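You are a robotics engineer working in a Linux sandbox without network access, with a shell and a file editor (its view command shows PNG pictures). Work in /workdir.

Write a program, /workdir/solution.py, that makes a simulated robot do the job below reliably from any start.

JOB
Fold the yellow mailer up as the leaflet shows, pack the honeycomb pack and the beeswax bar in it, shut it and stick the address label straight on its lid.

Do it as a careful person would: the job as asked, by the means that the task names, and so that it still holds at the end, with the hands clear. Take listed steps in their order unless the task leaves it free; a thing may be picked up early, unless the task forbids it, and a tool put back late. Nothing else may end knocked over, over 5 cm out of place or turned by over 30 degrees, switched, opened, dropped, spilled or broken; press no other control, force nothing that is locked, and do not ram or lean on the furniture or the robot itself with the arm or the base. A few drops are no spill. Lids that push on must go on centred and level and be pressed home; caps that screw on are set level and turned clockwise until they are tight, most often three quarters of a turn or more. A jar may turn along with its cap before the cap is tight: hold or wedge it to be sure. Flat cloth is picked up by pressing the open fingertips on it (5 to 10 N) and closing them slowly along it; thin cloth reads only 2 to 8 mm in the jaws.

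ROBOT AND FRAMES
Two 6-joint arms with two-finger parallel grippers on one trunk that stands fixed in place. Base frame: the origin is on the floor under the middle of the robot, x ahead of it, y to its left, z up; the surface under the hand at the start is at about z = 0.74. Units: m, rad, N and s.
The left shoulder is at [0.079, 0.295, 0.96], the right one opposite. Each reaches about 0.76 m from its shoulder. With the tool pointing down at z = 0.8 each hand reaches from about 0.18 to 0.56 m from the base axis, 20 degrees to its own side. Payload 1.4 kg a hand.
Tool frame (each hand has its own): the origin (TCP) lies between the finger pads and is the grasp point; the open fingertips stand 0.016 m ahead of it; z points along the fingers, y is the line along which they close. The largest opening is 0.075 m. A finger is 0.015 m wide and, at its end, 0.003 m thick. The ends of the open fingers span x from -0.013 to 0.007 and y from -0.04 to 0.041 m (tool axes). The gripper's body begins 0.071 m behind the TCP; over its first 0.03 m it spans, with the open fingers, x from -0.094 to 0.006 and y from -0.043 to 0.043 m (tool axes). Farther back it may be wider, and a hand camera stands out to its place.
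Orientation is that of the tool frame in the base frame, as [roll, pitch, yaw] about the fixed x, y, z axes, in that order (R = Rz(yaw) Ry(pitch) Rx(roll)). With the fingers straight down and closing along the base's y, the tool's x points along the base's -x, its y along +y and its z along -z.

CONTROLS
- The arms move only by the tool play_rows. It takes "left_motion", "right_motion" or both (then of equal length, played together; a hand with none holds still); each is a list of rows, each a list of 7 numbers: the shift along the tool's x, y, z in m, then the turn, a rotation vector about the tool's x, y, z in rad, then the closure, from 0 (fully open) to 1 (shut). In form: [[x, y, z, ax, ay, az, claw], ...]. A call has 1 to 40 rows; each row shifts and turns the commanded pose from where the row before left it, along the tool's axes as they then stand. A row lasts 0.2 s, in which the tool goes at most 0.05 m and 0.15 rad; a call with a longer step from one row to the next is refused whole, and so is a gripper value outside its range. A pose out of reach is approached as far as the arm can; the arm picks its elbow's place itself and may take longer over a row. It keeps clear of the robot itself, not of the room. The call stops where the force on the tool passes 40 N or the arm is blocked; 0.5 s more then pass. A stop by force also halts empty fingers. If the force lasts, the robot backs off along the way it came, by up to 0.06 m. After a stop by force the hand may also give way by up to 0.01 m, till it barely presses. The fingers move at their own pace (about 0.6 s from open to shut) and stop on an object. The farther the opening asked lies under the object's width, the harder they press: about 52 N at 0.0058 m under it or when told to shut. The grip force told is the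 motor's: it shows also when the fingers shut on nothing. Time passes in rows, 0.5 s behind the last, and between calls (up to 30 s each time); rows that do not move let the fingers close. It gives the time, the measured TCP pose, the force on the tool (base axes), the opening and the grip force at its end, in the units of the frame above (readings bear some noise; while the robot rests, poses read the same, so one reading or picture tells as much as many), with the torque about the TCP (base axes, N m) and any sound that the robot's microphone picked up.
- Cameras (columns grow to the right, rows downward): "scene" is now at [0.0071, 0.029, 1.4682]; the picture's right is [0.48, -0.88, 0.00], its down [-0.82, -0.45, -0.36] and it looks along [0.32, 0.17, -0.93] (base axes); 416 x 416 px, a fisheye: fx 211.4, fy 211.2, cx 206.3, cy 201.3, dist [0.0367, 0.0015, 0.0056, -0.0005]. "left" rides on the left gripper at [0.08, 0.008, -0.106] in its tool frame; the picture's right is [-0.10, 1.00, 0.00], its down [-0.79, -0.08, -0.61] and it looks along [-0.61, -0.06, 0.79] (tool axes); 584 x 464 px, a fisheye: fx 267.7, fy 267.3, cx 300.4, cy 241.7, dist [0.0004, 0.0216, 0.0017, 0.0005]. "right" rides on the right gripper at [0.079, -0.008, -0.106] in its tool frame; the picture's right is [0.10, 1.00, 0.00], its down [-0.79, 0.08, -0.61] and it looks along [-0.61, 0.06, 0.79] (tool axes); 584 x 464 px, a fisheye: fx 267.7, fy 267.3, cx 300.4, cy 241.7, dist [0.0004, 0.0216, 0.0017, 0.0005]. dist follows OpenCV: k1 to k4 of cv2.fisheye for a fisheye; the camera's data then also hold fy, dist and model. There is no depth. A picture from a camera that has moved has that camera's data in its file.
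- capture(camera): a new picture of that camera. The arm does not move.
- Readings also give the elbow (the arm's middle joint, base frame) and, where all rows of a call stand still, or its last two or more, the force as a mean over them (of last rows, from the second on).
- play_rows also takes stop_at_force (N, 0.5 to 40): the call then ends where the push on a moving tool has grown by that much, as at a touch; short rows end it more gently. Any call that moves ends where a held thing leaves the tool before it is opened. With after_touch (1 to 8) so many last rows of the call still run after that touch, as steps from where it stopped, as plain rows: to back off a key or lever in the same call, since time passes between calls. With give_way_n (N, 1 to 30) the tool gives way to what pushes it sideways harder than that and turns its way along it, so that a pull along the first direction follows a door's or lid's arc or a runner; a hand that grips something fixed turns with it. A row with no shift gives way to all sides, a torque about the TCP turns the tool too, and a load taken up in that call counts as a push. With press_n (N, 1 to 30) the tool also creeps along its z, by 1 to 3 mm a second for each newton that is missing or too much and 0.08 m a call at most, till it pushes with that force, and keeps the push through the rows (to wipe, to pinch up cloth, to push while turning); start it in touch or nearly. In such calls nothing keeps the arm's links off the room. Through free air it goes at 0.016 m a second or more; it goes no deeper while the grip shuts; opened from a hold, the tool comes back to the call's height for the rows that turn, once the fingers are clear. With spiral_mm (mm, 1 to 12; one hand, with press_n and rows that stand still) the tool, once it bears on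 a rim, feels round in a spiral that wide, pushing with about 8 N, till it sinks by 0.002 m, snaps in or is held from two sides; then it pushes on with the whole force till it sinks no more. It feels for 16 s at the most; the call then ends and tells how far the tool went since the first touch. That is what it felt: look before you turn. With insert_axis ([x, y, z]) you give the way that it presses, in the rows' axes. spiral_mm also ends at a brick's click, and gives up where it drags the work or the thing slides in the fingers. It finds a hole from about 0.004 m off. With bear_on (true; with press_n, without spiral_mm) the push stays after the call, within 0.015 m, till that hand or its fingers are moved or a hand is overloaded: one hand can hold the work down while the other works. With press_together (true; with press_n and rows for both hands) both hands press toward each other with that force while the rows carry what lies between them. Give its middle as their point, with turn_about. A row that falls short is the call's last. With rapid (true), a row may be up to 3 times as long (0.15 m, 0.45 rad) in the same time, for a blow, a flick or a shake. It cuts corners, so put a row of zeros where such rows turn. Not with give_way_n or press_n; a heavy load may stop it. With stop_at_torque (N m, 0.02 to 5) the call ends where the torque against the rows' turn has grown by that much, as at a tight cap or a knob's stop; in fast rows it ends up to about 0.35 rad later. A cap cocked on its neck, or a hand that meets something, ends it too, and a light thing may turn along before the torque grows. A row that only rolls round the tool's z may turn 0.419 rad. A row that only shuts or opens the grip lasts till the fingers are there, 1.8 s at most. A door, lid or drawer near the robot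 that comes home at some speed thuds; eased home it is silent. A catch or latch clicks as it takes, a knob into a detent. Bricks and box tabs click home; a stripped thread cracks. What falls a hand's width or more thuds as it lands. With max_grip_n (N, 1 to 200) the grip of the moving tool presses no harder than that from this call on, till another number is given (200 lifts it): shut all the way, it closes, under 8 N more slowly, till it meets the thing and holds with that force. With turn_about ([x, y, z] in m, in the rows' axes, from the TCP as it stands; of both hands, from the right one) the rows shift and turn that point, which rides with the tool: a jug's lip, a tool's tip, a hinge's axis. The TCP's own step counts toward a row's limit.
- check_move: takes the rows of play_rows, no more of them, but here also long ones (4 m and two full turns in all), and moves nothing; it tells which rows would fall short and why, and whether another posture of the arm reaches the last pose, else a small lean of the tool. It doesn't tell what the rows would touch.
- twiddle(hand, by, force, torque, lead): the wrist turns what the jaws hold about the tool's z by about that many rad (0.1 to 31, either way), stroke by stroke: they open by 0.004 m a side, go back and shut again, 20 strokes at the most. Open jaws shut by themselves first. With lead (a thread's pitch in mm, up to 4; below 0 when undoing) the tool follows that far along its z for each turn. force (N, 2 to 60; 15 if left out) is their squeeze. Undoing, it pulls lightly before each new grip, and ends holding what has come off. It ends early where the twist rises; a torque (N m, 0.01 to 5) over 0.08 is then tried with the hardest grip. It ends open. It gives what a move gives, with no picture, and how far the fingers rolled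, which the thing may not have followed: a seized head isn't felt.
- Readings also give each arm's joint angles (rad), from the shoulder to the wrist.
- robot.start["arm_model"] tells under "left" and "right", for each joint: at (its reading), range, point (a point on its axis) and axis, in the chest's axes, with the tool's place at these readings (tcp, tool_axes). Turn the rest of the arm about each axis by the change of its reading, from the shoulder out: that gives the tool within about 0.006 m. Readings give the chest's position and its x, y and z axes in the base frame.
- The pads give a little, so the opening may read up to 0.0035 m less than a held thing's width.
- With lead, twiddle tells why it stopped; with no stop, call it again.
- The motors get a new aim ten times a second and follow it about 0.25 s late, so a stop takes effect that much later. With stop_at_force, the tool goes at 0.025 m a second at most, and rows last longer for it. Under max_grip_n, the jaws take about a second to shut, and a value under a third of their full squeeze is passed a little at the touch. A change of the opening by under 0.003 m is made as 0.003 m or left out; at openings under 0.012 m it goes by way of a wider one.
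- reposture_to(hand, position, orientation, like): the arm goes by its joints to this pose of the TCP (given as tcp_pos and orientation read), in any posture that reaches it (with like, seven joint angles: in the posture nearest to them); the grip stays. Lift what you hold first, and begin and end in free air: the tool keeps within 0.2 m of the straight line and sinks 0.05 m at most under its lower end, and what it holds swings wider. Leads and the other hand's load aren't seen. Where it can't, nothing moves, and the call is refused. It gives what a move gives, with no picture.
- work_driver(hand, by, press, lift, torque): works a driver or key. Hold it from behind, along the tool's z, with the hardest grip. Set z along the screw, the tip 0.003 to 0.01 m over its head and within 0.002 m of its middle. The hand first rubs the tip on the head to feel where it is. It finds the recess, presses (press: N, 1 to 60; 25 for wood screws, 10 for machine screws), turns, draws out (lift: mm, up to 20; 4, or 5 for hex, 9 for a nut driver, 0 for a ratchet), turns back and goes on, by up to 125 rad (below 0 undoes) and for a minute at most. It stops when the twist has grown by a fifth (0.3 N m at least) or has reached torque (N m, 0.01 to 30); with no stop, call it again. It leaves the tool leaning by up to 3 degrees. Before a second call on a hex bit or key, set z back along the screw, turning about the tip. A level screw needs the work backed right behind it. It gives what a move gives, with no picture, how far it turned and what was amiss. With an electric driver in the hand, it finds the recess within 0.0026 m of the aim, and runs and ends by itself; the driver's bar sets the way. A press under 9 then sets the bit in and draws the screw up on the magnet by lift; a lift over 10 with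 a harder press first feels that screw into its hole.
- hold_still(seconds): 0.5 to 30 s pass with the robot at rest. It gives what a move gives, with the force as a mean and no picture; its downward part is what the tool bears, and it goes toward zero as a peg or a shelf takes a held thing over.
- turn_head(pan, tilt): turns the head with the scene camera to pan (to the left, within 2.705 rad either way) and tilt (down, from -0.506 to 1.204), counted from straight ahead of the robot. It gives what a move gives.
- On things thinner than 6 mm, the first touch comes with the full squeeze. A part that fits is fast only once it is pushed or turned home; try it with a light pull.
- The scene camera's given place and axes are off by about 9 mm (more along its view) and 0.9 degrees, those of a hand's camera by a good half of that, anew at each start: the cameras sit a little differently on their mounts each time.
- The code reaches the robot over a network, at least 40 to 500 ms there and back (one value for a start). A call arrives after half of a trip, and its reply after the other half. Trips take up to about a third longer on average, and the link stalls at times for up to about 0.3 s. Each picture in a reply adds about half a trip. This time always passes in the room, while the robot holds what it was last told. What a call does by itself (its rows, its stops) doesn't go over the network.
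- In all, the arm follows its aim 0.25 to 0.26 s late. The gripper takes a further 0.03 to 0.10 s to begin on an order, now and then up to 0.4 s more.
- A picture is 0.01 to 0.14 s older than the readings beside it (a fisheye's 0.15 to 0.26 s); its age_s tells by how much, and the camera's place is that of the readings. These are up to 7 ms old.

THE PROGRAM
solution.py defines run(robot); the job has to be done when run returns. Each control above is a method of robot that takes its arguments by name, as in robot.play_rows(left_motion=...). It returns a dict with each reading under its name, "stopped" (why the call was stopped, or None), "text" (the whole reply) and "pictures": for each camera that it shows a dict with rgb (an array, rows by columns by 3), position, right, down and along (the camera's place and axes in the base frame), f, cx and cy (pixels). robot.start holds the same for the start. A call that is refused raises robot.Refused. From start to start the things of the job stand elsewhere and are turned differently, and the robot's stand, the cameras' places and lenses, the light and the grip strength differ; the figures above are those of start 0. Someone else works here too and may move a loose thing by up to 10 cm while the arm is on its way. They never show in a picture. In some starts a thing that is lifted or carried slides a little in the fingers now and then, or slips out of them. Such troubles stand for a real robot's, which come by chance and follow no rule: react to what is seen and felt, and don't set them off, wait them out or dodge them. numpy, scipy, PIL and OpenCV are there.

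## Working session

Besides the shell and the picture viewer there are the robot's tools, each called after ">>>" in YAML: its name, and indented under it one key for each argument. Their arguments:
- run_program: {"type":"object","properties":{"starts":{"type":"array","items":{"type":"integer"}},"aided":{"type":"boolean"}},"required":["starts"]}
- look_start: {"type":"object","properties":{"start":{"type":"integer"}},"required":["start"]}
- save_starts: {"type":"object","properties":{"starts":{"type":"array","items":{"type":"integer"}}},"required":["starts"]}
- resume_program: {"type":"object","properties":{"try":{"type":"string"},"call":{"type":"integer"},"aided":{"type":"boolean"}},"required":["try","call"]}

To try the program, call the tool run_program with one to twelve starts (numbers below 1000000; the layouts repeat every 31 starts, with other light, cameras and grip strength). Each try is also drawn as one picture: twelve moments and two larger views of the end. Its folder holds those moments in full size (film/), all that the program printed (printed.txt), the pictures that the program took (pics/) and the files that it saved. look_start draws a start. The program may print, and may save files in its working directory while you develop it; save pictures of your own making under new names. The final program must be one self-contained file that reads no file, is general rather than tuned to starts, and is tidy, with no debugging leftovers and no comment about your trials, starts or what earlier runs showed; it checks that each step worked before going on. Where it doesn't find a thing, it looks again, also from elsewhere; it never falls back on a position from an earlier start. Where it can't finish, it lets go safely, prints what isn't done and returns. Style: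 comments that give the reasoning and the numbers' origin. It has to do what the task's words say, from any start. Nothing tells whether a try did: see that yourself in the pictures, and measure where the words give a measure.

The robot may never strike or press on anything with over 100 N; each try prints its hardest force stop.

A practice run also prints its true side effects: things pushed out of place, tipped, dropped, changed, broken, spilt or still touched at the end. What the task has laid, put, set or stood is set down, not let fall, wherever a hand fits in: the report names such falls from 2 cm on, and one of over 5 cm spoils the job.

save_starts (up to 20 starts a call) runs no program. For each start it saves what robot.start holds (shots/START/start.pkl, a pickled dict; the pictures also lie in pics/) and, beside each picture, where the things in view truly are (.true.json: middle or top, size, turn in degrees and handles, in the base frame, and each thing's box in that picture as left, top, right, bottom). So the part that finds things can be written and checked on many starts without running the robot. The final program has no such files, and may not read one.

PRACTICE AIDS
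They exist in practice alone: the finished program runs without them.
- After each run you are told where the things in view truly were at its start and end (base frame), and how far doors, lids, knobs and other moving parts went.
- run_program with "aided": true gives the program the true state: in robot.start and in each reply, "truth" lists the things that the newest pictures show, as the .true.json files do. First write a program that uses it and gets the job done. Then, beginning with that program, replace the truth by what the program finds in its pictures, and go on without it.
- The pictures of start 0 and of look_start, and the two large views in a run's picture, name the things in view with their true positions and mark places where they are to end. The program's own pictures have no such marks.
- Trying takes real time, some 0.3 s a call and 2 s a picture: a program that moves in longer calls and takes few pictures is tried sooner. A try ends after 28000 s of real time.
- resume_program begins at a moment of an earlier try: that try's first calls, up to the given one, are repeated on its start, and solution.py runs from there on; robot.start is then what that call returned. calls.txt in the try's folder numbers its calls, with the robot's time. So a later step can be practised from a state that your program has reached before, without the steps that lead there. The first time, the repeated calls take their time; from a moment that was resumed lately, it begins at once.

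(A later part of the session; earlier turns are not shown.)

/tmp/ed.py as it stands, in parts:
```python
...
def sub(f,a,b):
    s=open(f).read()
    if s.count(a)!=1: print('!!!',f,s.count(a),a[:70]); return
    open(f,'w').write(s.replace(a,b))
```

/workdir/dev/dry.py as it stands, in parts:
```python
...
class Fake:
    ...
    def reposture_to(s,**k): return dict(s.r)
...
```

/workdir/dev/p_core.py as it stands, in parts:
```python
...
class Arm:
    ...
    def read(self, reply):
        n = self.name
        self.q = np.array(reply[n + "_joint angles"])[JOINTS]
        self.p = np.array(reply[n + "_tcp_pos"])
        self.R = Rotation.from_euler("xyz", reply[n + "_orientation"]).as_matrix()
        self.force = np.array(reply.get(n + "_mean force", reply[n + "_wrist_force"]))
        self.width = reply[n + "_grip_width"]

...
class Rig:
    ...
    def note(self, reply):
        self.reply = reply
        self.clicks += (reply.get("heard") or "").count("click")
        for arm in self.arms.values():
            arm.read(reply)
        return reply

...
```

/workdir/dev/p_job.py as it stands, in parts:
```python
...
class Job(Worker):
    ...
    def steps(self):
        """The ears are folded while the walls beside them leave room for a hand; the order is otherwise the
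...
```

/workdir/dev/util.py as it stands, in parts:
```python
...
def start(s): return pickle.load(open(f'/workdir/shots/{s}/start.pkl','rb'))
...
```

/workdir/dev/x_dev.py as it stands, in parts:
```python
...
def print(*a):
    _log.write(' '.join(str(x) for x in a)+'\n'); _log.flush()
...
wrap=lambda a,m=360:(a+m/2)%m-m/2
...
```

```bash
cd /workdir/dev; sed -n 1600,1950p ../solution.py
```

```text
                 (90, radius), (130, radius), (angle, radius)]
        arc = self.swing("left", "front", (-62, -59), -X, 18, marks)
        self.hold("right", [(40, 22), (60, 22)], [arc(*mark) for mark in marks],
                  [{"front": a} for a in np.linspace(0, angle, 16)])
        self.travel("left", arc(*marks[0]).but(UP * 0.029))
        self.rig.go("left", arc(*marks[0]).but(UP * 0.004), step=0.01)
        self.against("left", arc(0, radius + 2, 1, 25, 50).but(UP * 0.004), step=0.008)
        self.against("left", *[arc(a, radius, 3, 25 - a / 8, 50 - a / 2, min(a / 5, 3)).but(UP * 0.003)
                               for a in range(0, 37, 6)], step=0.01)
        # The crease yields at about 180 N mm, which is 4 N at the finger. Near the end the ears meet the floor, and 16
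        # N take the wall to 142 degrees; it then rests at 85. With less, the ears would stand too high for the sides to
        # be rolled over them.
        self.over_fold("left", "front", arc, radius, angle, 4, 16)

    def front_ear(self, side):
        """The ear stands in the air, so the hand pinches it and turns it with the wrist. The wall is held a little
        short of upright, which keeps the ear's lower edge off the floor."""
        self.bring()
        s, name, last = SIGN[side], side + " front ear", 156

        def aim(angle, opening=0):
            p, R = self.box.on(name, (s * 130.7, -96, 0), {"front": 87, name: angle})
            x, z = R[:, 0] * -s, R[:, 1]
            return Aim(p, np.c_[x, cross(z, x), z], claw(opening))

        # the wrist's range may not reach back to the ear's angle; the closing jaws then turn the ear the first bit
        now = self.box.angles[name] - 3
        astride = lambda angle: aim(angle, 45).but(p=aim(now).p)
        first = self.room(side, beside=[], but=[name, "front"]).best(np.arange(now, now + 43, 3),
                                                                     lambda angle: [astride(angle)])
        work = [astride(first)] + [aim(angle, 15) for angle in np.linspace(30, last, 13)]
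        self.hold(OTHER[side], [(-s * 40, 22), (-s * 60, 22)], work, [{name: 45}, {name: 90}])
        self.pinch(side, astride(first), shut=aim(first))
        for angles in ((first, 90), (90, last)):
            self.rig.go(side, *[aim(angle) for angle in np.linspace(*angles, 7)], step=0.01, turn=0.14)
            self.check_pinch(side)
            self.box.angles[name] = sprung(angles[1])
        self.rig.wait(SETTLE)
        self.rig.go(side, *[aim(angle) for angle in np.linspace(last, 90, 6)], step=0.015, turn=0.14)
        self.box.angles[name] = 90
        self.let_go(side, 0.03)

    # ---- the side walls

    def raise_back(self):
        """A pinch is rigid and the wrist tilts only so far, so the hands take turns at the ears. The right one ends
        holding."""
        box, rest = self.box, 90 - self.box.angles["back"]
        # each turn takes a hand from its least pitch to 52 degrees at the most
        turns = 1
        if rest >= 52 - self.least_pitch("right"):
            turns = max(2, int(np.ceil(rest / (52 - max(map(self.least_pitch, HANDS))))))
        turn, side = rest / turns, HANDS[turns % 2]
        # the blade's sloping edge must stay off the lid
        first = max(47 - turn, *map(self.least_pitch, HANDS[-turns:]))
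        for _ in range(turns):
            back = box.angles["back"]
            self.pinch(side, self.on_ear(side, back, first, 30))
            self.stow(OTHER[side])
            self.rig.go(side, *[self.on_ear(side, back + b, first + b, 0).but(push=-UP * 5)
                                for b in np.linspace(0, turn, 9)], step=0.012)
            box.angles["back"] = back + turn
            self.check_pinch(side)
            side = OTHER[side]
        # An ear may slide in the fingers. A wall that stays short would hold the ears too high for the side to be
        # rolled over them.
        if self.glance(self.eyes.view()) and self.seeming["back"] < 87:
            hinge, aim = self.box.p(0, 59, CARD / 2), self.arms["right"].aim
            # after 11 degrees more, the hand's body would be down at the table
            more = np.radians(np.linspace(0, min(90 - self.seeming["back"], 11), 4))
            self.rig.go("right", *[aim.turned(hinge, rot(self.box.R @ X * b)) for b in more], step=0.008)

    def roll(self, side):
        """Curl a side's three panels up and over the ears, and squeeze them till the tabs click into the floor's
        slots."""
        s, arm, holder, clicks = SIGN[side], self.arms[side], self.arms[OTHER[side]], self.rig.clicks
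        # the other hand, which pinches the far side, presses the box down and twists so as to press this side down too
        self.rig.go(OTHER[side], holder.aim.but(R=rot(self.box.R @ Y * s * 0.06) @ holder.aim.R, push=-UP * 10), rest=1)
        self.glance(self.eyes.view())
        held, inward = holder.where(), self.box.R @ (-s * X)

        def aim(x, z, lean, opening, push=0):
            # the box goes along with the soft hand that holds it; its first 3 mm spring back at once
            drift = (holder.where() - held) * [1, 1, 0]
            drift *= 1.3 * max(1 - 0.003 / (np.linalg.norm(drift) + 1e-9), 0)
            R = self.box.R @ tool(-s * X, -Y, lean, 30)
            return Aim(self.box.p(s * x, -14, z) + drift, R, claw(opening),
                       fingertip(R, inward, opening), inward * push)

        if self.box.angles[side + " outer"]:
            self.travel(side, aim(110, 118, 45, 75))
            parts = [RECURL[:2], RECURL[2:] + CURL[10:]]
        else:
            self.travel(side, aim(232, 34, 35, 0))
            self.rig.go(side, aim(229, 14, 35, 0), step=0.008)
            # the edge stands only 6 to 10 mm high, so the fingertips skim the table; their lowest corner is 1.7 mm
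            # under the aim
            level = self.touch(side, aim(229, 1.7, 35, 0))
            self.rig.go(side, aim(228, 3, 35, 0).but(level), aim(212, 3, 35, 0, 2).but(level), step=0.008)
            parts = [CURL[:3], CURL[3:7], CURL[7:]]
        for part in parts:
            self.rig.go(side, *[aim(*at) for at in part], step=0.008)
        for z, grip, force in ((10, 7, 18), (8, 9, 20), (16, 14, 25)):
            # only a pinch low down brings the tabs over the slots; three layers of card then read under 10.5 mm
            self.rig.go(side, aim(76, z + 1, 0, 26), aim(94.5, z, 0, 0), step=0.004, rest=3, max_grip_n=200)
            if 0.005 < arm.width < 0.0105:
                # a light grip lets the fingers slide, and they wipe the inner wall down into the slots
                self.rig.go(side, aim(94.5, z, 0, 0), rest=2, max_grip_n=grip)
                # if they jam instead, the force stops the call, and the next round takes a new grip
                with contextlib.suppress(Upset):
                    self.rig.go(side, aim(94.5, 4, 0, 0).but(push=arm.aim.R[:, 2] * force), step=0.004, rest=2)
                self.rig.go(side, aim(94.5, 6, 0, 0))
            if self.rig.clicks >= clicks + 2 or arm.width < 0.005:
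                break
        state = LOCKED if self.rig.clicks > clicks else FLAT if arm.width < 0.005 else LOOSE
        self.box.angles.update(chain(side, *state))
        self.rig.go(side, aim(82, 7, 0, 25), rest=2, max_grip_n=200)
        self.rig.go(side, aim(82, 75, 0, 25), rest=1)

    def left_wall(self):
        """The back wall would spring back, so it is held till the left side has locked its ear in."""
        # once this side has been rolled and has sprung open, too little lies flat for two fingertips
        if self.box.angles["left outer"]:
            self.slide("flat")
        else:
            self.bring()
        self.crack_side("left")
        self.raise_back()
        self.roll("left")

    def on_wall(self, box):
        """The left hand astride the left wall if that is locked, else astride the front wall."""
        if self.box.angles["left inner"] < 90:
            return Aim(box.p(-15, -56, 42), box.R @ tool(Y, -X, 5, 10), claw(35))
        return Aim(box.p(-94.5, -20, 34), box.R @ tool(X, -Y, 0, 30), claw(35))

    def slide(self, station="lid", metres=0.025, degrees=6):
        """Unless the box is that near a station, pinch a wall and slide it there."""
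        goal = self.stations[station]
        if not near(self.box, goal, metres, degrees):
            self.pinch("left", self.on_wall(self.box), 0.045)
            self.rig.go("left", self.on_wall(goal).but(claw=1), step=0.012, turn=0.05, rest=1)
            self.box = self.box.at(goal.x, goal.y, goal.yaw)
            self.look()

    def right_wall(self):
        """The hand needs more room for this than for the flat work, so the box may first have to get away from the
        feeder."""
        self.slide("roll", 0.012, 3)
        self.crack_side("right")
        self.pinch("left", self.on_wall(self.box), 0.045)
        self.roll("right")

    def seat(self):
        """The tabs click 1 mm before they are all the way in. The fingers' straight ends, set across a rim, press it
        level. The hand leans away from the lid, or its wrist would come down on the tuck flap."""
        self.slide()
        for hand, s in SIGN.items():
            turns = [self.box.R @ tool(Y, s * X, lean, pitch) for pitch in (0, 5, 10) for lean in (15, 20)]
            aim = self.room(hand).best((Aim(self.box.p(s * 92, -4, 61), R, 1) for R in turns),
                                       lambda aim: [aim.but(UP * 0.015)])
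            self.travel(hand, aim.but(UP * 0.015))
            self.confirm()
            self.press(hand, aim, 18)
            self.stow(hand)

    # ---- the goods

    def grips(self, thing, opening):
        """Ways to hold a thing across its width, by pitch and by the side the camera is on."""
        return {(pitch, way): Aim(thing.p(0, 0, 7), rz(thing.yaw) @ tool(Y, way * X, 0, pitch),
                                  claw(opening), TIP + [0.006, 0, 0])
                for pitch in range(0, 41, 8) for way in (1, -1)}

    def nudge(self, name, goal):
        """Draw a thing that no grip reaches toward a goal, with a fingertip on its top."""
        thing = self.things[name]
        top, wanted = thing.p(0, 0, thing.size[2]), thing.at(goal.x, goal.y, 0).p(0, 0, thing.size[2])
        end = wanted
        if thing.base == TABLE:
            free = np.minimum(self.table.clearance([self.box, *self.besides(name)]), self.table.inside)
            cramped = lambda p: max(0.05 - look_up(free, np.linspace(top, p, 8)[3:]).min(), 0)
            end = min((top + rz(turn) @ X * far for turn in range(0, 360, 15) for far in (0.05, 0.08, 0.11)),
                      key=lambda p: np.linalg.norm(p - wanted) + 5 * cramped(p))
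        paths = self.pressing("left", [top + UP * 0.025, top, end, end + UP * 0.025])
        over, start, stop, off = self.room("left", but=[name]).best(paths)
        self.travel("left", over)
        self.press("left", start, 5)
        push = 5 * (SLIDING * unit(end - top) - UP)
        self.rig.go("left", start.but(push=push), stop.but(push=push), stop.but(push=-UP * 5), stop, off, step=0.012)
        self.things[name] = thing.at(*end[:2], thing.yaw)

    def over(self, thing):
        """How high a thing is carried at its place: just off the table, or clear of the box's rim."""
        return UP * (0.015 if thing.base == TABLE else 0.072)

    def pair(self, name, start, goal, least=0.3):
        """The kinds of grip that take a thing from a start and put it level at a goal, or None if no two have that much
        room."""
        takes, puts = self.grips(start, 75), self.grips(goal, start.size[1] + 10)
        with contextlib.suppress(Upset):
            return self.room("left", but=[name]).best(
                ((a, b) for a in takes for b in puts if a[0] == b[0]),
                lambda pair: [takes[pair[0]], puts[pair[1]], takes[pair[0]].but(UP * 0.045),
                              puts[pair[1]].but(self.over(goal))], least)

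    def take(self, name, grip):
        """Pick a thing up. 25 N hold it well and do not crush it."""
        arm, thing = self.arms["left"], self.things[name]
        # a last look from just above, since the thing may have been moved meanwhile
        self.travel("left", self.grips(thing, 75)[grip].but(UP * 0.03 + self.over(thing)), rest=1)
        seen = self.spot(self.eyes.view("left"), name, 0.04) if thing.base == TABLE else thing
        if seen is None or not near(seen, thing, 0.02, 15, 180):
            raise Upset(f"the {name} is not where it was")
        seen.yaw = thing.yaw + (seen.yaw - thing.yaw + 90) % 180 - 90
        take = self.grips(seen, 75)[grip]
        self.rig.go("left", take.but(UP * 0.04), take, step=0.012, rest=1)
        self.rig.go("left", take.but(claw=1), rest=5, max_grip_n=25)
        if not 12 < arm.width * 1000 < THINGS[name][0][1] + 3:
            self.rig.go("left", take, take, take, take.but(UP * 0.045), step=0.015, max_grip_n=200)
            raise Upset(f"the fingers have missed the {name}")
        arm.load, self.origins["left"] = (seen.points() - take.tip()) @ take.R + TIP, arm.aim
        del self.things[name]
        self.rig.go("left", arm.aim.but(self.over(thing)), step=0.012)

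    def put(self, name, goal, grip):
        """Set the carried thing down. The jaws open by only 11 mm, since the box leaves little room."""
        arm = self.arms["left"]
        put = self.grips(goal, min(arm.width * 1000 + 11, 75))[grip]

        def check():
            if arm.width < 0.012:
                arm.load = Arm.load
                raise Upset(f"the {name} has slipped out of the fingers")

        check()
        self.travel("left", put.but(self.over(goal), claw=1))
        self.confirm()
        check()
        self.rig.go("left", put.but(UP * 0.012, claw=1), step=0.015)
        self.rig.go("left", put.but(claw=1), step=0.005, rest=1)
        arm.load, self.things[name] = Arm.load, goal
        self.rig.go("left", put, rest=2, max_grip_n=200)
        self.rig.go("left", put.but(UP * 0.015 + self.over(goal)), step=0.015)

    def shift(self, name, goal, good):
        """Take a thing to goal() till its place is good. If no grip suits both places, it is set down at a third on the
        way."""
        spare = grips = None
        for _ in range(10):
            thing = self.things.get(name)
            if thing and good(thing):
                return
            try:
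                if thing:
                    spare, grips = None, self.pair(name, thing, goal())
                    if not grips:
                        # it will lie some millimetres off that place, so the place should have room to spare
                        spares = [place for place in self.asides(name, distance(fill(self.box.bodies())))
                                  if not near(place, thing, 0.02, 10, 180)]
                        spare = next((place for least in (0.7, 0.3)
                                      for place in spares if self.pair(name, place, goal(), least)), spares[0])
                        grips = self.pair(name, thing, spare)
                    if grips:
                        self.take(name, grips[0])
                    else:
                        self.nudge(name, spare if thing.base == TABLE else goal())
                if grips:
                    self.put(name, spare or goal(), grips[1])
            except Upset as upset:
                print("Trying again:", upset)
            view = self.look()
            if not len(self.arms["left"].load):
                self.find(name, view)
        raise Unfinished(f"the {name} could not be moved")

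    def pack(self):
        """The goods lie side by side, lengthwise from front to back. The pack goes first, to the far side."""
        slot = lambda name, x: Thing(*self.box.p(x, 4, 0)[:2], self.box.yaw + 90, THINGS[name][0], FLOOR)

        def good(thing, alone=False):
            # clear of where the wings and the tuck flap come down; the first thing has to leave one half of the floor
            # free
            x, y, _ = np.transpose([self.box.local(p) for p in thing.bodies()[0]])
            central = min(x.max(), -x.min()) > 10
            return thing.base == FLOOR and np.abs(x).max() < 84 and y.min() > -53 and not (alone and central)

        self.shift("pack", partial(slot, "pack", 29), partial(good, alone=True))
        self.attempt(self.slide)
        self.shift("bar", partial(slot, "bar", -40 * np.sign(self.box.local(self.things["pack"].p(0, 0, 0))[0])), good)
        for name in GOODS:
            del self.things[name]

    # ---- the lid

    def on_lid(self, side, x, y, z, opening):
        """The hand comes from its own side, with the blades' sloping edges about upright, astride the plane of the
        upright lid."""
        return Aim(self.box.p(SIGN[side] * x, y, z), self.box.R @ tool(Y, SIGN[side] * X, 0, 50),
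                   claw(opening), TIP - [0.006, 0, 0])

    def wing(self, side):
        """The front finger goes round the wing's crease; the other then lies behind the lid, and the jaws finish the
        fold."""
        self.slide()
        box, s, holder = self.box, SIGN[side], OTHER[side]

        def aim(angle, force=0.0, reach=35):
            c, n = np.cos(np.radians(angle)), np.sin(np.radians(angle))
            y = 59 - reach * n - CARD / 2
            opening = min(55, 59 + CARD / 2 - y + (167 - angle) / 3.5)
            push = box.R @ [-s * n, -c, 0] * force
            return self.on_lid(side, 87 + reach * c, y + opening / 2, 136, opening).but(push=push)

        def both(*path):
            # the hand that pinches the lid's top takes up the push and its moment
            grip = self.arms[holder].aim
            back = [grip.but(push=-aim.push, twist=cross(aim.push, aim.p - grip.p)) for aim in path]
            self.rig.move({side: path, holder: back}, step=0.008)

        # just under the lid's top, so that the finger passes well over a wing that is folded already
        self.pinch(holder, self.on_lid(holder, 48, 59, 165, 40), 0.075)
        self.travel(side, aim(-16, 0, 75))
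        self.rig.go(side, aim(-35, 0, 43), step=0.015)
        both(aim(-12, 1.5), *[aim(angle, 3) for angle in (8, 35, 65, 95, 120, 140)], aim(155, 2), aim(167, 0, 34))
        # if friction has kept the finger near the crease, the jaws have to shut farther for the same angle
        if s * box.local(self.arms[side].where())[0] > 61:
            both(aim(172.5, 0, 34))
        self.rig.wait(4)
        both(aim(150, 0, 31), aim(125, 0, 30), aim(100, 0, 30), aim(60, 0, 33), aim(30, 0, 60))
        box.angles[side + " wing"] = 90
        self.let_go(holder, 0.075)

    def wings(self):
        """A wing that is short of a right angle would land on the rim, so one that looks so is folded again."""
        for side in HANDS[::-1] * 3:
            name = side + " wing"
            if self.seeming[name] < 89.5:
                self.attempt(partial(self.wing, side), *[{name: angle} for angle in (90, 45, 20, 0)])

    def hold_rim(self):
        """The right hand bears on the middle of its wall, which loads both corners and so keeps the box from
        turning."""
        arm, R = self.arms["right"], self.box.R @ tool(-X, -Y, 30, 10)
        for k in range(2 * len(self.rims)):
            rim = Aim(self.box.p(self.rims[0], 5, 60), R, 1, corner(R))
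            self.travel("right", rim.but(UP * 0.015))
            self.confirm()
            level = self.touch("right", rim)
            # The rim's top holds the fingertip up by about 6 mm; at its edges it is less, and the fingertip runs
            # sideways. Friction in the joints can blur that, so in a second round each place is tried under load.
```

```bash
cd /workdir/dev; sed -n 1950,2290p ../solution.py
```

```text
            # sideways. Friction in the joints can blur that, so in a second round each place is tried under load.
            if k >= len(self.rims) or arm.where()[2] - arm.aim.p[2] > (0.002 if abs(self.astray()) < 3.5 else 0.005):
                self.bear("right", rim.but(level), 18)
                if self.held():
                    return
            else:
                self.miss_rim()
            self.rig.go("right", arm.aim.but(push=np.zeros(3)), rim.but(UP * 0.015), step=0.01)
        raise Upset("the right hand does not find the box's rim")

    def astray(self):
        """How far outward the right fingertip has run from its aim, in mm. A leaning one runs 1 mm inward by itself."""
        return self.box.local(self.arms["right"].where())[0] - self.rims[0] + 1

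    def miss_rim(self):
        """The rim is only 9 mm wide. A fingertip that has slid off it tells on which side its middle lies."""
        way, missed = np.sign(self.astray()) * (abs(self.astray()) > 3), self.rims[0]
        self.rims = sorted(self.rims[1:], key=lambda x: (x - missed) * way > 0) + [missed]

    def held(self):
        """Whether the right hand still bears on the rim; without it, the left hand would push the whole box away."""
        if self.arms["right"].force[2] > 9 and abs(self.astray()) < 12:
            return True
        self.miss_rim()
        return False

    def tuck(self):
        """Fold the tuck flap as far as the wrist turns, so that a fingertip can later rest on it."""
        self.slide()
        box, grip = self.box, self.on_lid("left", 45, 59, 205, 40)
        turned = lambda angle: grip.but(claw=1).turned(box.p(0, 59, 174), rot(box.R @ X * np.radians(angle)))
        self.hold_rim()
        last = self.room("left", but=["tuck"]).best(range(86, 59, -2), lambda angle: [turned(angle)])
        self.pinch("left", grip, 0.04)
        self.rig.go("left", *[turned(angle) for angle in np.linspace(0, last, 10)], step=0.012)
        self.check_pinch("left")
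        self.rig.wait(4)
        self.most["tuck"], box.angles["tuck"] = last + 3, sprung(last + 3)
        self.rig.go("left", *[turned(angle) for angle in np.linspace(last, box.angles["tuck"], 5)], step=0.015)
        self.let_go("left", 0.04)

    def on_tuck(self, place, lid, tuck, off=0.0):
        """The front finger of the open hand on the tuck flap's outside, with the force that holds both creases there.
        place: where along the flap, and the hand's pitch."""
        box, (x, pitch) = self.box, place
        R, angles, moments, levers = box.R @ tool(Y, -X, 15, pitch), {"lid": lid, "tuck": tuck}, [], []
        p = box.on("tuck", (x, 231.7 + 39, -CARD / 2 - off), angles)[0]
        # a crease is a spring from its rest to the farthest that it has been folded, and yields there at about 1 N mm a
        # mm
        for name, strength in (("lid", 0.175), ("tuck", 0.16)):
            most = max(self.most[name], angles[name], 13)
            moments.append(strength * max(angles[name] - sprung(most), 0) / (most - sprung(most)))
            levers.append(cross(box.R @ X, p - box.on(name, (x, PANELS[name][1][1], 0), angles)[0]))
        push = np.linalg.lstsq(levers, moments, rcond=None)[0] * (off == 0)
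        return Aim(p, R, claw(72), fingertip(R, box.R @ -Y, 72), push)

    def on_top(self, place, lid, radius, opening, force=0.0, off=0.0, lean=3):
        """The back finger on the lid's top."""
        p, axes = self.box.on("lid", (place[0], 117 + radius, -CARD / 2 - off), {"lid": lid})
        R = self.box.R @ tool(Y, -X, lean, place[1])
        return Aim(p, R, claw(opening), fingertip(R, self.box.R @ Y, opening), axes[:, 2] * force)

    def resting(self):
        """Where the lid and the tuck flap stand when nothing holds them."""
        return sprung(self.most["lid"]), sprung(self.most["tuck"])

    def felt(self):
        """The flap's angle, as told by how near to the lid's crease the fingertip on it is (law of cosines)."""
        span = np.linalg.norm((self.box.local(self.arms["left"].where()) - [0, 59, 59.3])[1:])
        return np.degrees(np.arccos(np.clip((span ** 2 - 114.7 ** 2 - 39 ** 2) / (2 * 114.7 * 39), -1, 1))) + 1

    def lead(self, place, *stages, until=180):
        """The fingertip sticks to the flap by friction, so its place sets both creases, as long as neither is eased.
        The arm is soft, so after each stage the aims are shifted by what the hand has missed. It ends early at a flap's
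        angle (until)."""
        arm, back, bias = self.arms["left"], self.box.R @ Y, 0.0
        self.rig.go("left", self.on_tuck(place, *self.resting(), 12), rest=1)
        for stage in ([(*self.resting(), 1), *stages[0]], *stages[1:]):
            aims = [self.on_tuck(place, *angles) for angles in stage]
            self.rig.go("left", *[aim.but(back * bias) for aim in aims], step=0.008)
            self.most = {name: max(self.most[name], angle) for name, angle in zip(("lid", "tuck"), stage[-1])}
            if self.felt() >= until:
                return
            # with no flap to bear on, the push carries the finger on
            missed = (aims[-1].p - arm.where()) @ back
            if missed + bias < -0.014 or not self.held():
                self.leave_tuck(place)
                raise Upset("a finger has slipped off the box")
            bias = np.clip(bias + 0.6 * missed, -0.02, 0.02)

    def leave_tuck(self, place):
        """Out to the front first and then up, in case the finger has got under the flap."""
        aim, z = self.on_tuck(place, 0, 0, 1), self.box.local(self.arms["left"].where())[2]
        self.rig.go("left", *[aim.but(p=self.box.p(place[0], *at))
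                              for at in ((-92, max(z, 75)), (-92, 165), (-50, 195))], step=0.02, rest=1)
        self.box.angles.update(zip(("lid", "tuck"), self.resting()))

    def soften(self, place):
        """A finger would slip against new creases. So first the flap is folded farther, and then the lid, with the flap
        outside."""
        if self.most["tuck"] < 100:
            # from about 112 degrees on, the finger would slide off the flap's end
            self.lead(place, [(6, 45, 0.1), (13, 50), (18, 62), (23, 78), (26, 85)],
                      [(27, 92)], [(28, 99)], [(29, 105)], [(30, 110)], until=101)
            self.most["tuck"] = np.clip(self.felt(), 101, 110)
            self.rig.wait(2)
            # the way back keeps in front of the flap's end, in case that has sprung past the finger
            eased = self.on_tuck(place, 27, 80, 2)
            self.rig.go("left", eased, *[eased.but(p=self.box.p(place[0], *at))
                                         for at in ((-50, 175), (-45, 215))], step=0.015)
        if self.most["lid"] < 80:
            lid, shut = self.resting()[0], lambda lid, force=0, off=0: self.on_top(place, lid, 88, 0, force, off + 3, 0)
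            behind = shut(lid, 0, 18)
            self.rig.go("left", behind.but(p=self.box.p(place[0], 45, 225)), rest=2)
            self.rig.go("left", behind.but(UP * 0.04), behind, shut(lid, 0, 4), step=0.012)
            for angles in np.linspace(lid + 5, 85, 12).reshape(4, 3):
                if not self.held():
                    self.rig.go("left", shut(max(angles[0] - 30, lid), 0, 30), step=0.02)
                    raise Upset("a finger has slipped off the box")
                self.rig.go("left", *[shut(a, 2.3) for a in angles], step=0.012)
            self.rig.wait(6)
            # the soft arm stays 4 degrees short, and a fold that is held sets like a quick one that goes 9 degrees
            # farther
            self.most["lid"] = 90
            self.rig.go("left", *[shut(a) for a in np.linspace(78, 48, 4)], shut(48, 0, 45), step=0.02)
            self.rig.go("left", self.on_tuck(place, *self.resting(), 30))

    def close(self):
        """The flap's end passes inside the front wall if it is folded by over 103 degrees when the lid is at 63; 118
        leaves 14 mm."""
        if self.most["lid"] == 0:
            self.slide()
        box = self.box
        self.hold_rim()
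        places = itertools.product((15, 5, -5, -15, -25), (15, 25))
        marks = (*self.resting(), 14), (40, 110), (69, 119)
        place = self.room("left", but=PANELS).best(places, lambda place: [self.on_tuck(place, *at) for at in marks])
        self.travel("left", self.on_tuck(place, *self.resting(), 14))
        self.soften(place)
        lid = self.resting()[0]
        stages = (48, 68), (50, 80), (51, 92), (52, 105), (53, 113), (55, 117), (60, 118), (65, 119), (69, 119)
        self.lead(place, *[[(max(a, lid + 3), b)] for a, b in stages])
        # The jaws narrow till the back finger bears on the lid, so the flap's end is under the wall's rim even if the
        # front one has slid.
        last, R = self.arms["left"].aim, box.R @ tool(Y, -X, 12, place[1])
        self.rig.go("left", *[last.but(R=R, claw=claw(opening), at=fingertip(R, box.R @ -Y, opening))
                              for opening in np.linspace(68, 55, 5)], rest=1)
        # the flap then springs against the wall's inside, and friction keeps it down
        stages = (78, 55, 55, 10), (80, 55, 61, 7), (82, 55, 67, 4), (84, 57, 72, 3)
        self.rig.go("left", *[self.on_top(place, lid, radius, opening, 4, 0, lean)
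                              for lid, radius, opening, lean in stages], step=0.008, rest=1)
        self.stow("right")
        self.rig.go("left", self.on_top(place, 90, 60, 72), self.on_top(place, 90, 60, 72, 10), step=0.005, rest=10)
        # a lid that is home gives way under the finger, which then feels 5 N at most; one that sits on something does
        # not
        blocked = self.arms["left"].force[2] > 12
        self.rig.go("left", self.on_top(place, 90, 60, 72), self.on_top(place, 90, 60, 72, 0, 25), step=0.01)
        # seen from above, a lid that has sprung up hides in the box's outline; the hand's camera sees it from the side
        self.most["lid"] = 98
        self.leave_tuck(place)
        shut = self.locate(self.eyes.view(), box.at(box.x, box.y, box.yaw, lid=90, tuck=90))[0]
        view, self.box = self.eyes.view("left"), box.at(shut.x, shut.y, shut.yaw)
        if view.agreement(shut) < max(view.agreement(self.box), 0):
            raise Upset("the lid has sprung up again")
        if blocked:
            raise Unfinished("something under the lid keeps it from shutting")
        self.box = shut

    # ---- the label

    def carry(self, goal):
        """The shut box is too wide for the jaws, so the hands squeeze it between their fingertips, low on its ends, and
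        slide it."""
        box, paths = self.box, {}
        way = np.array([goal.x - box.x, goal.y - box.y, (goal.yaw - box.yaw + 180) % 360 - 180])
        poses = [box.at(*(way * part + [box.x, box.y, box.yaw])) for part in np.linspace(0, 1, 7)]
        places = [(poses[0], 125), *[(pose, 102) for pose in poses], (poses[-1], 125)]
        for hand, s in SIGN.items():
            turns = [tool(-s * X, -Y, lean, pitch) for lean in (30, 22) for pitch in (10, 20, 0, 30, 40, -10)]
            room = self.room(hand, beside=[], but=PANELS)
            paths[hand] = room.best([Aim(pose.p(s * x, 0, 20), pose.R @ R, 1) for pose, x in places] for R in turns)
            self.travel(hand, paths[hand][0])
        self.confirm()
        # the table holds each end back with about 1 N, which a squeeze of 5 N passes on by friction
        pushes = {hand: [b.but(push=pose.R @ X * -5 * SIGN[hand] + (b.p - a.p) / max(np.linalg.norm(b.p - a.p), 0.002))
                         for pose, a, b in zip(poses, path[1:2] + path[1:], path[1:])] for hand, path in paths.items()}
        self.rig.move({hand: [path[1], *pushes[hand]] for hand, path in paths.items()}, step=0.01, turn=0.06, rest=1)
        self.box = poses[-1]
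        self.rig.move({hand: path[-2:] for hand, path in paths.items()}, step=0.015)

    def turn_box(self):
        """With the label's length pointing at the right shoulder, that wrist can lay it with the camera on either side,
        and the arms do not cross. 6 degrees short of that is the middle of the wrist's range."""
        lid = self.stations["lid"]
        ahead, left = (lid.p(0, 0, 0) - self.arms["right"].point[0])[:2]
        goal = lid.at(lid.x, lid.y, np.degrees(np.arctan2(left, ahead)) - 96)
        for _ in range(4):
            if not near(self.box, goal, 0.025, 7):
                with contextlib.suppress(Upset):
                    self.carry(goal)
                self.look()

    def on_label(self, label, way, y, z, tilt, opening=0):
        """The hand at a label's free end, pointing along it and down by tilt, one finger over the other."""
        return Aim(label.p(0, y, z), rz(label.yaw) @ tool(Y, way * X, 90 - tilt), claw(opening))

    def address(self):
        """The label's place on the shut lid, as the leaflet shows it."""
        x, y, top = self.box.p(21, 0, 61)
        return Thing(x, y, self.box.yaw, THINGS["label"][0], top)

    def peel(self, deeper):
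        """The label's end stands out over the feeder's bar: the lower finger goes under it and bends it up, and the
        hand draws it off upward. Gives the side that the camera is on."""
        arm, view = self.arms["right"], self.look()

        def path(label, way, tilt):
            s, c = np.sin(np.radians(tilt)), np.cos(np.radians(tilt))
            lower = lambda y, z, opening: self.on_label(label, way, y + s * opening / 2,
                                                        z + c * opening / 2, tilt, opening)
            # The lower fingertip passes 9 mm clear of the label's end, goes level under it, and then round the bar, 24
            # mm from that end.
            start = lower(-40 - (9 - 10 * c) / s, -10, 44)
            curl = np.r_[np.linspace((deeper - 31, -10, 44), (deeper - 29, 1, 28), 5),
                         np.linspace((deeper - 29, 1, 28), (-23, 11, 12), 5)[1:]]
            off = (-20, 14, 0), (-23, 28, 0), (-30, 50, 0), (-30, 90, 0)
            return [start.but(-start.R[:, 2] * 0.04), start] + [lower(*at) for at in (*curl, *off)]

        feeder, label = self.find("feeder", view), self.find("label", view)
        label.yaw += 180 * (rz(label.yaw)[:2, 1] @ [feeder.x - label.x, feeder.y - label.y] < 0)
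        way, tilt = self.room("right", but=["label", "feeder"]).best(
            ((way, tilt) for tilt in (45, 50, 40, 55, 35, 60, 65) for way in (1, -1)),
            lambda how: [path(label, *how)[k] for k in (0, 1, 2, 11, 14)]
            + [self.on_label(self.address(), how[0], -25, 10, 40)])
        self.travel("right", path(label, way, tilt)[0], rest=2)
        seen = self.spot(self.eyes.view("right"), "label", 0.04)
        if seen is None or not near(seen, label, 0.015, 10, 180):
            raise Upset("the label is not where it was")
        seen.yaw = label.yaw + (seen.yaw - label.yaw + 90) % 180 - 90
        aims = path(seen, way, tilt)
        self.rig.go("right", *aims[:2], step=0.012, rest=1)
        self.rig.go("right", aims[2], step=0.005, rest=1)
        self.rig.go("right", *aims[3:11], rest=1)
        # jaws that snap shut would wrench at the part that still sticks
        self.rig.go("right", aims[11], rest=5, max_grip_n=7)
        self.rig.go("right", *aims[12:], step=0.006, rest=1)
        del self.things["label"]
        arm.load, self.origins["right"] = block(np.linspace(-25, 25, 6), (0,), np.linspace(20, 82, 7)) / 1000, aims[12]
        return way

    def lay(self, way):
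        """The far end goes down first and sticks; the hand then lowers the rest, and the other hand pins it while the
        fingers leave."""
        arm, place, tilt = self.arms["right"], self.address(), 40
        # the label in the hand: its shift across, how far it stands out of the fingers, its turn and its droop
        held = np.array([0, 66, 0, 4.0])
        steep = lambda: held[1] * np.sin(np.radians(tilt + held[3])) * 0.97

        def grip(z, hover=0.0):
            # with the far end in its place and the fingers z over the lid; the label bends, which shortens it a little
            aim = self.on_label(place, way, 40 - np.sqrt(held[1] ** 2 - 1.15 * z * z), z + hover, tilt)
            normal = aim.R[:, 1] * np.sign(aim.R[2, 1])
            return aim.but(place.p(-held[0], 0, 0) - place.p(0, 0, 0), R=rot(normal * -np.radians(held[2])) @ aim.R)

        def sheet(x):
            tip, R = arm.pose()
            normal = R[:, 1] * np.sign(R[2, 1])
            corners = block((-25, 25), (x[1] - 80, x[1]), (0, 0.2)) @ (rz(x[2]) @ rx(-x[3])).T + [x[0], 0, 0]
            return [tip + corners @ [cross(R[:, 2], normal), R[:, 2], normal] / 1000]

        self.travel("right", grip(steep(), 25))
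        load, arm.load = arm.load, Arm.load
        turns = [self.box.R @ tool(rz(yaw) @ Y, rz(yaw) @ -X, 0, pitch)
                 for pitch in (30, 40, 50) for yaw in (0, -15, -30)]
        dab = self.room("left", beside=[grip(8).but(claw=claw(14))], but=PANELS).best(
            (Aim(place.p(0, 24, 0), R, 1, TIP + [0.006, 0, 0]) for R in turns),
            lambda aim: [aim, aim.but(-aim.R[:, 2] * 0.05)])
        arm.load = load
        self.travel("left", dab.but(-dab.R[:, 2] * 0.11 + self.box.R @ Y * 0.02, claw=0), rest=1)
        self.confirm()
        view = self.eyes.view("left")
        # a large turn is believed only if it explains the outline clearly better than a small one
        small, large = [view.fit(lambda x: sheet(held + x), [4, 5, turn, 3], "white", (25, 15, 8, 4, 2))
                        for turn in (2, 8)]
        change, _, found = large if large[2] > small[2] + 0.1 else small
        held += change
        # The label was taken straight and by its middle, and the hands are known to each other only within 6 mm
        # and 3 degrees. So only what goes beyond that counts as a slide in the fingers.
        held[[0, 2]] -= np.clip(held[[0, 2]], [-6, -3], [6, 3])
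        arm.load = Arm.load
        if found < 0.3:
            raise Upset("the label is not in the hand")
        self.rig.go("right", grip(steep(), 15), grip(steep()), grip(25), grip(10), step=0.004, rest=1)
        self.rig.go("left", dab.but(-dab.R[:, 2] * 0.02), rest=1)
        self.press("left", dab, 12)
        free = arm.aim.but(arm.aim.R[:, 1] * np.sign(arm.aim.R[2, 1]) * 0.006, claw=claw(12))
        self.rig.go("right", free, rest=2)
        self.rig.go("right", free.but(self.box.R @ -Y * 0.04), step=0.004)
        self.stow("right")
        # from the part that sticks outward, so that no blister is left
        for y in (10, -3, -15, -26, -35, 35):
            slack, spot = self.arms["left"].aim.but(push=np.zeros(3)), dab.but(p=place.p(0, y, 0))
            self.rig.go("left", slack, slack.but(UP * 0.014), spot.but(UP * 0.012), step=0.012)
            self.press("left", spot, 10)

    def label(self):
        """Peel the label, lay it and look at it. After a miss, the finger tries deeper or less deep under its end."""
        way = None
        for deeper in (0, 3, -3, 6, 0):
            try:
                if not len(self.arms["right"].load):
                    way = self.peel(deeper)
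                self.lay(way)
            except Upset as upset:
                print("Trying again:", upset)
                self.look()
                continue
            view = self.look()
            self.things["label"] = self.address()
            seen = self.spot(view, "label", 0.08)
            if seen and near(seen, self.address(), 0.02, 6, 180):
                return
            raise Unfinished("the label does not lie straight in its place")
        raise Unfinished("the label could not be taken")


def run(robot):
    job = Job(robot)
    steps = job.steps()
    for k, (_, step) in enumerate(steps):
        try:
            step()
        except Exception as trouble:
            # whatever has gone wrong, the hands must not be left holding or pushing anything
            print(f"Stopped: {trouble}. Not done: {'; '.join(name for name, _ in steps[k:])}.")
            job.give_up()
            return
    print("The mailer is folded, packed, shut and labelled.")
```

```bash
cd /workdir/dev; cat wrap.py; head -8 p_core.py; grep -n -B8 -A8 "except self.robot.Refused" p_core.py; cat /tmp/ed.py
```

```text
"""wrap.py : re-flow comments and break long lines of the program's parts; the code stays the same"""
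import tokenize,io,textwrap,ast,re,sys
W=120
def bare(src):
    t=ast.parse(src)
    for n in ast.walk(t):
        if isinstance(n,(ast.FunctionDef,ast.ClassDef,ast.Module)) and ast.get_docstring(n): n.body=n.body[1:] or [ast.Pass()]
    return ast.dump(t)
def once(src):
    L=src.split('\n');T=list(tokenize.generate_tokens(io.StringIO(src).readline))
    for i,l in enumerate(L):
        if len(l)<=W or l.endswith('# dev') or i in skip: continue
        ind=' '*(len(l)-len(l.lstrip()))
        if l.lstrip().startswith('#'):
            j=i+1
            while L[j].startswith(ind+'# '): j+=1
            L[i:j]=textwrap.wrap(' '.join(x.strip()[2:] for x in L[i:j]),W,initial_indent=ind+'# ',subsequent_indent=ind+'# ',break_on_hyphens=False);return '\n'.join(L)
        doc=[t for t in T if t.type==tokenize.STRING and t.string.startswith('"""') and t.start[0]<=i+1<=t.end[0]]
        if doc:
            a,b=doc[0].start[0]-1,doc[0].end[0];ind=' '*doc[0].start[1]
            L[a:b]=textwrap.wrap(' '.join(x.strip() for x in L[a:b]),W,initial_indent=ind,subsequent_indent=ind,break_on_hyphens=False);return '\n'.join(L)
        st=[];C=[]
        for k,t in enumerate(T):
            if t.start[0]==i+1 and st and t.start[1]>len(ind):
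                prev=T[k-1];col=st[-1][1]+1 if st[-1][0]==i+1 else len(ind) if len(st)==base else None
                pr=0 if t.string=='for' else 1 if t.string in('if','or','and') else 2 if prev.string==',' else 3 if t.string in '+-' and t.string and l[t.end[1]]==' ' else None
                if pr is not None and col and t.start[1]-1<=W and col+len(l)-t.start[1]<=W and t.start[1]-col>12:
                    C.append((len(st)+pr*.3+abs((t.start[1]-col)-(len(l)-t.start[1]))/150,t.start[1],col))
            if t.start[0]<i+1 or t.start==(i+1,len(ind)): base=len(st)
            if t.type==tokenize.OP and t.string in '([{': st.append(t.start)
            elif t.type==tokenize.OP and t.string in ')]}': st.pop()
        if C:
            _,at,col=min(C);L[i:i+1]=[l[:at].rstrip(),' '*col+l[at:]];print(L[i]);print(L[i+1]);return '\n'.join(L)
        print('MANUAL',f,l.strip());skip.add(i)
for f in('p_core.py','p_box.py','p_see.py','p_plan.py','p_work.py','p_job.py','p_run.py'):
    src=old=open(f).read();skip=set()
    while (new:=once(src)): src=new
    assert bare(src)==bare(old),f
    if sys.argv[1:]==['w']: open(f,'w').write(src)
"""Fold a flat mailer into a box, pack two goods in it, shut it and stick a label on its lid.  The parts of this file,
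in order: the arms; the mailer's shape; seeing; room on the table; what all steps need; the steps. Places are in metres
in the base frame, and in mm in the axes of the mailer or of a thing. Turns and folds are in degrees. """
import contextlib
import itertools
import re
from functools import partial

283-    def anchor(self, hand):
284-        """Rows are relative; an absolute order to stay put tells what the commanded pose is."""
285-        arm = self.arms[hand]
286-        p, R = arm.p, arm.R
287-        try:
288-            self.note(self.robot.reposture_to(hand=hand, position=p.tolist(),
289-                                              orientation=Rotation.from_matrix(R).as_euler("xyz").tolist(),
290-                                              like=list(self.reply[hand + "_joint angles"])))
291:        except self.robot.Refused:
292-            print("anchor refused", hand)  # dev
293-            pass
294-        arm.sync()
295-        arm.cmd = (p, R)
296-
297-    def move(self, paths, step=0.035, turn=0.12, rest=0, tries=3, **options):
298-        """paths: {hand: [Aim, ...]}, equally long, with straight lines between. A row goes at most a step and a turn,
299-        and adds at most 3 N. rest: the number of still rows at the end."""
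import sys
def sub(f,a,b):
    s=open(f).read()
    if s.count(a)!=1: print('!!!',f,s.count(a),a[:70]); return
    open(f,'w').write(s.replace(a,b))
```

```bash
cd /workdir/dev; mkdir -p old/75; cp p_*.py x_dev.py old/75/
cat > /tmp/tidy.py <<'EOF'
exec(open('/tmp/ed.py').read())
import textwrap,tokenize,io,re
s=open('p_core.py').read()
head=s[:s.index('import contextlib')]
new='''"""Fold a flat mailer into a box, pack two goods in it, shut it and stick a label on its lid.

The parts of this file, in order: the arms; the mailer's shape; seeing; room on the table; what all steps need; the
steps. Places are in metres in the base frame, and in mm in the axes of the mailer or of a thing. Turns and folds are in
degrees.
"""
'''
open('p_core.py','w').write(s.replace(head,new))
sub('p_core.py','''        try:
            self.note(self.robot.reposture_to(hand=hand''','''        with contextlib.suppress(self.robot.Refused):
            self.note(self.robot.reposture_to(hand=hand''')
sub('p_core.py','''        except self.robot.Refused:
            print("anchor refused", hand)  # dev
            pass
''','')
def balance(words,ind,pre,n):
    for W in range(60,121):
        L=textwrap.wrap(words,W,initial_indent=ind+pre,subsequent_indent=ind+pre,break_on_hyphens=False)
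        if len(L)<=n:
            # prefer a break at the end of a clause
            if n==2:
                best=None
                for m in re.finditer(r'[.;:,] ',words):
                    a,b=ind+pre+words[:m.end()-1],ind+pre+words[m.end():]
                    if len(a)<=120 and len(b)<=120 and min(len(a),len(b))>len(ind)+25:
                        sc=abs(len(a)-len(b))+{'.':0,';':10,':':15,',':30}[m[0][0]]
                        if best is None or sc<best[0]: best=(sc,[a,b])
                if best: return best[1]
            return L
for f in('p_core.py','p_box.py','p_see.py','p_plan.py','p_work.py','p_job.py'):
    src=open(f).read();L=src.split('\n');i=0
    docs={t.start[0]-1:t.end[0] for t in tokenize.generate_tokens(io.StringIO(src).readline) if t.type==tokenize.STRING and t.string.startswith('"""') and t.start[0]>1}
    while i<len(L):
        l=L[i];ind=' '*(len(l)-len(l.lstrip()))
        if l.lstrip().startswith('# ') and not l.endswith('# dev'):
            j=i+1
            while L[j].startswith(ind+'# '): j+=1
            if j-i>1 and len(L[j-1].strip())<32:
                L[i:j]=balance(' '.join(x.strip()[2:] for x in L[i:j]),ind,'# ',j-i);print('\n'.join(L[i:j]))
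            i=j
        elif i in docs:
            j=docs[i]
            if j-i>1 and len(L[j-1].strip())<32:
                L[i:j]=balance(' '.join(x.strip() for x in L[i:j]),ind,'',j-i);print('\n'.join(L[i:j]))
            i=j
        else: i+=1
    assert len(L)==src.count('\n')+1
    open(f,'w').write('\n'.join(L))
EOF
python3 /tmp/tidy.py; cp ../solution.py /tmp/before.py; python3 final.py; python3 - <<'EOF'
import ast
def bare(src):
    t=ast.parse(src)
    for n in ast.walk(t):
        if isinstance(n,(ast.FunctionDef,ast.ClassDef,ast.Module)) and ast.get_docstring(n): n.body=n.body[1:] or [ast.Pass()]
    return ast.unparse(t).split('\n')
import difflib
print('\n'.join(difflib.unified_diff(bare(open('/tmp/before.py').read()),bare(open('/workdir/solution.py').read()),n=0,lineterm='')))
EOF
grep -n -i "dev\|print(\|trial\|start [0-9]" ../solution.py
```

```text
        """The joint angles for an aim;
        None unless there is room to spare at the joints and the elbow is not yet straight."""
                # Unlike a row that falls short, a stop voids the commands of both arms,
                # so a hand that was holding has to bear on again.
# The blank as it lies flat, measured on its outline, in mm: x to its right, y toward
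# the lid, origin in the middle of the floor. Each panel: its parent, a point of its
# crease, the way it points from there, and its outline. CARD is its thickness.
        """Places (mailer's axes) where a fingertip can press:
        on card that lies flat, away from edges and from what stands."""
        # Only white is bright in all three colours.
        # A closing takes out the label's print, which would pass for its edge.
        """Points on the silhouette of some convex bodies,
        as mixtures of their corners, and the outward normals in the picture."""
        """Along each normal, how far off the step from the thing's colour to its background lies,
        and whether there is one."""
        """The thing's place by its edges.
        loose: the creases that are fitted too, with the doubt about each in degrees."""
        """A place for the mailer, its front toward the robot:
        near a wanted one, with room for the work and on the table."""
        # a pose costs more where the blank is near an obstacle,
        # hangs over the edge, is far from the hands, or meets the goods
# Of each thing: its size in mm, the height it lies at,
# its kind of colour, and the side of the table where the search begins.
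    """How much room a hand has, as a part of what it needs:
    38 mm to the robot, 10 mm to card and things, 15 mm over the table."""
        # at the last look: the angles that fitted best,
        # and the part of its silhouette that the mailer left unfilled, in square cm
        """Go through free air. Lines between postures stay in reach;
        detours lead over the top or round by the shoulder."""
        """Come down on something, and give the shift from the aim to its true height.
        The calibration leaves up to 5 mm of doubt about that. The arm yields 0.7 mm
        to a newton, and the hand another 0.2 mm, which the readings do not show."""
        """Postures of many kinds from which a hand's camera sees the
        blank in the half of its picture that the fingers leave free."""
# A side that has sprung open is taken from above.
# The outer finger sets the outer wall upright before the inner one comes down.
        """The ears are folded while the walls beside them leave room for a hand;
        the order is otherwise the leaflet's."""
        """Do a step, look at the outcome, and try again if need be.
        states: how the card is to stand, and how else it may."""
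        # the card creeps under the fingertips and falls a tenth behind;
        # on the last stroke the hands go on by what is missing
        """Gives aims for the outer finger of the half open hand along an arc about a
        crease that lies on the table. They push toward the crease (push) and round
        it (drive). The hand is pitched just enough to reach the arc's marks."""
        # The crease yields at about 180 N mm, which is 4 N at the finger. Near the end the
        # ears meet the floor, and 16 N take the wall to 142 degrees; it then rests at 85.
        # With less, the ears would stand too high for the sides to be rolled over them.
        """A pinch is rigid and the wrist tilts only so far,
        so the hands take turns at the ears. The right one ends holding."""
        # An ear may slide in the fingers.
        # A wall that stays short would hold the ears too high for the side to be rolled over them.
        """Curl a side's three panels up and over the ears,
        and squeeze them till the tabs click into the floor's slots."""
            # the edge stands only 6 to 10 mm high, so the fingertips skim the table;
            # their lowest corner is 1.7 mm under the aim
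        """The hand needs more room for this than for the flat work,
        so the box may first have to get away from the feeder."""
        """The kinds of grip that take a thing from a start and put it level at a goal,
        or None if no two have that much room."""
        """Take a thing to goal() till its place is good.
        If no grip suits both places, it is set down at a third on the way."""
            # clear of where the wings and the tuck flap come down;
            # the first thing has to leave one half of the floor free
        """The hand comes from its own side, with the blades' sloping edges about upright,
        astride the plane of the upright lid."""
        """The front finger goes round the wing's crease;
        the other then lies behind the lid, and the jaws finish the fold."""
        """The right hand bears on the middle of its wall,
        which loads both corners and so keeps the box from turning."""
        # a crease is a spring from its rest to the farthest that it has been folded,
        # and yields there at about 1 N mm a mm
        """The fingertip sticks to the flap by friction, so its place sets both creases,
        as long as neither is eased. The arm is soft, so after each stage the aims are
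        shifted by what the hand has missed. It ends early at a flap's angle (until)."""
        """A finger would slip against new creases.
        So first the flap is folded farther, and then the lid, with the flap outside."""
            # the soft arm stays 4 degrees short,
            # and a fold that is held sets like a quick one that goes 9 degrees farther
        """The flap's end passes inside the front wall if it is folded
        by over 103 degrees when the lid is at 63; 118 leaves 14 mm."""
        # The jaws narrow till the back finger bears on the lid,
        # so the flap's end is under the wall's rim even if the front one has slid.
        # a lid that is home gives way under the finger,
        # which then feels 5 N at most; one that sits on something does not
        """The shut box is too wide for the jaws,
        so the hands squeeze it between their fingertips, low on its ends, and slide it."""
            # The lower fingertip passes 9 mm clear of the label's end,
            # goes level under it, and then round the bar, 24 mm from that end.
        """The far end goes down first and sticks; the hand then lowers the rest,
        and the other hand pins it while the fingers leave."""
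unused {'run': 2277, 'numpy': 13, '_': 2285}
undefined set()
self.* unset set()
2289 lines; over {110: 134, 120: 0, 130: 0, 140: 0, 150: 0}
--- 
+++ 
@@ -215 +215 @@
-        try:
+        with contextlib.suppress(self.robot.Refused):
@@ -217,2 +216,0 @@
-        except self.robot.Refused:
-            pass
1336:        print("A side stands, but its tabs were not heard to click.")
1871:                print("Trying again:", upset)
2265:                print("Trying again:", upset)
2285:            print(f"Stopped: {trouble}. Not done: {'; '.join(name for name, _ in steps[k:])}.")
2288:    print("The mailer is folded, packed, shut and labelled.")
```

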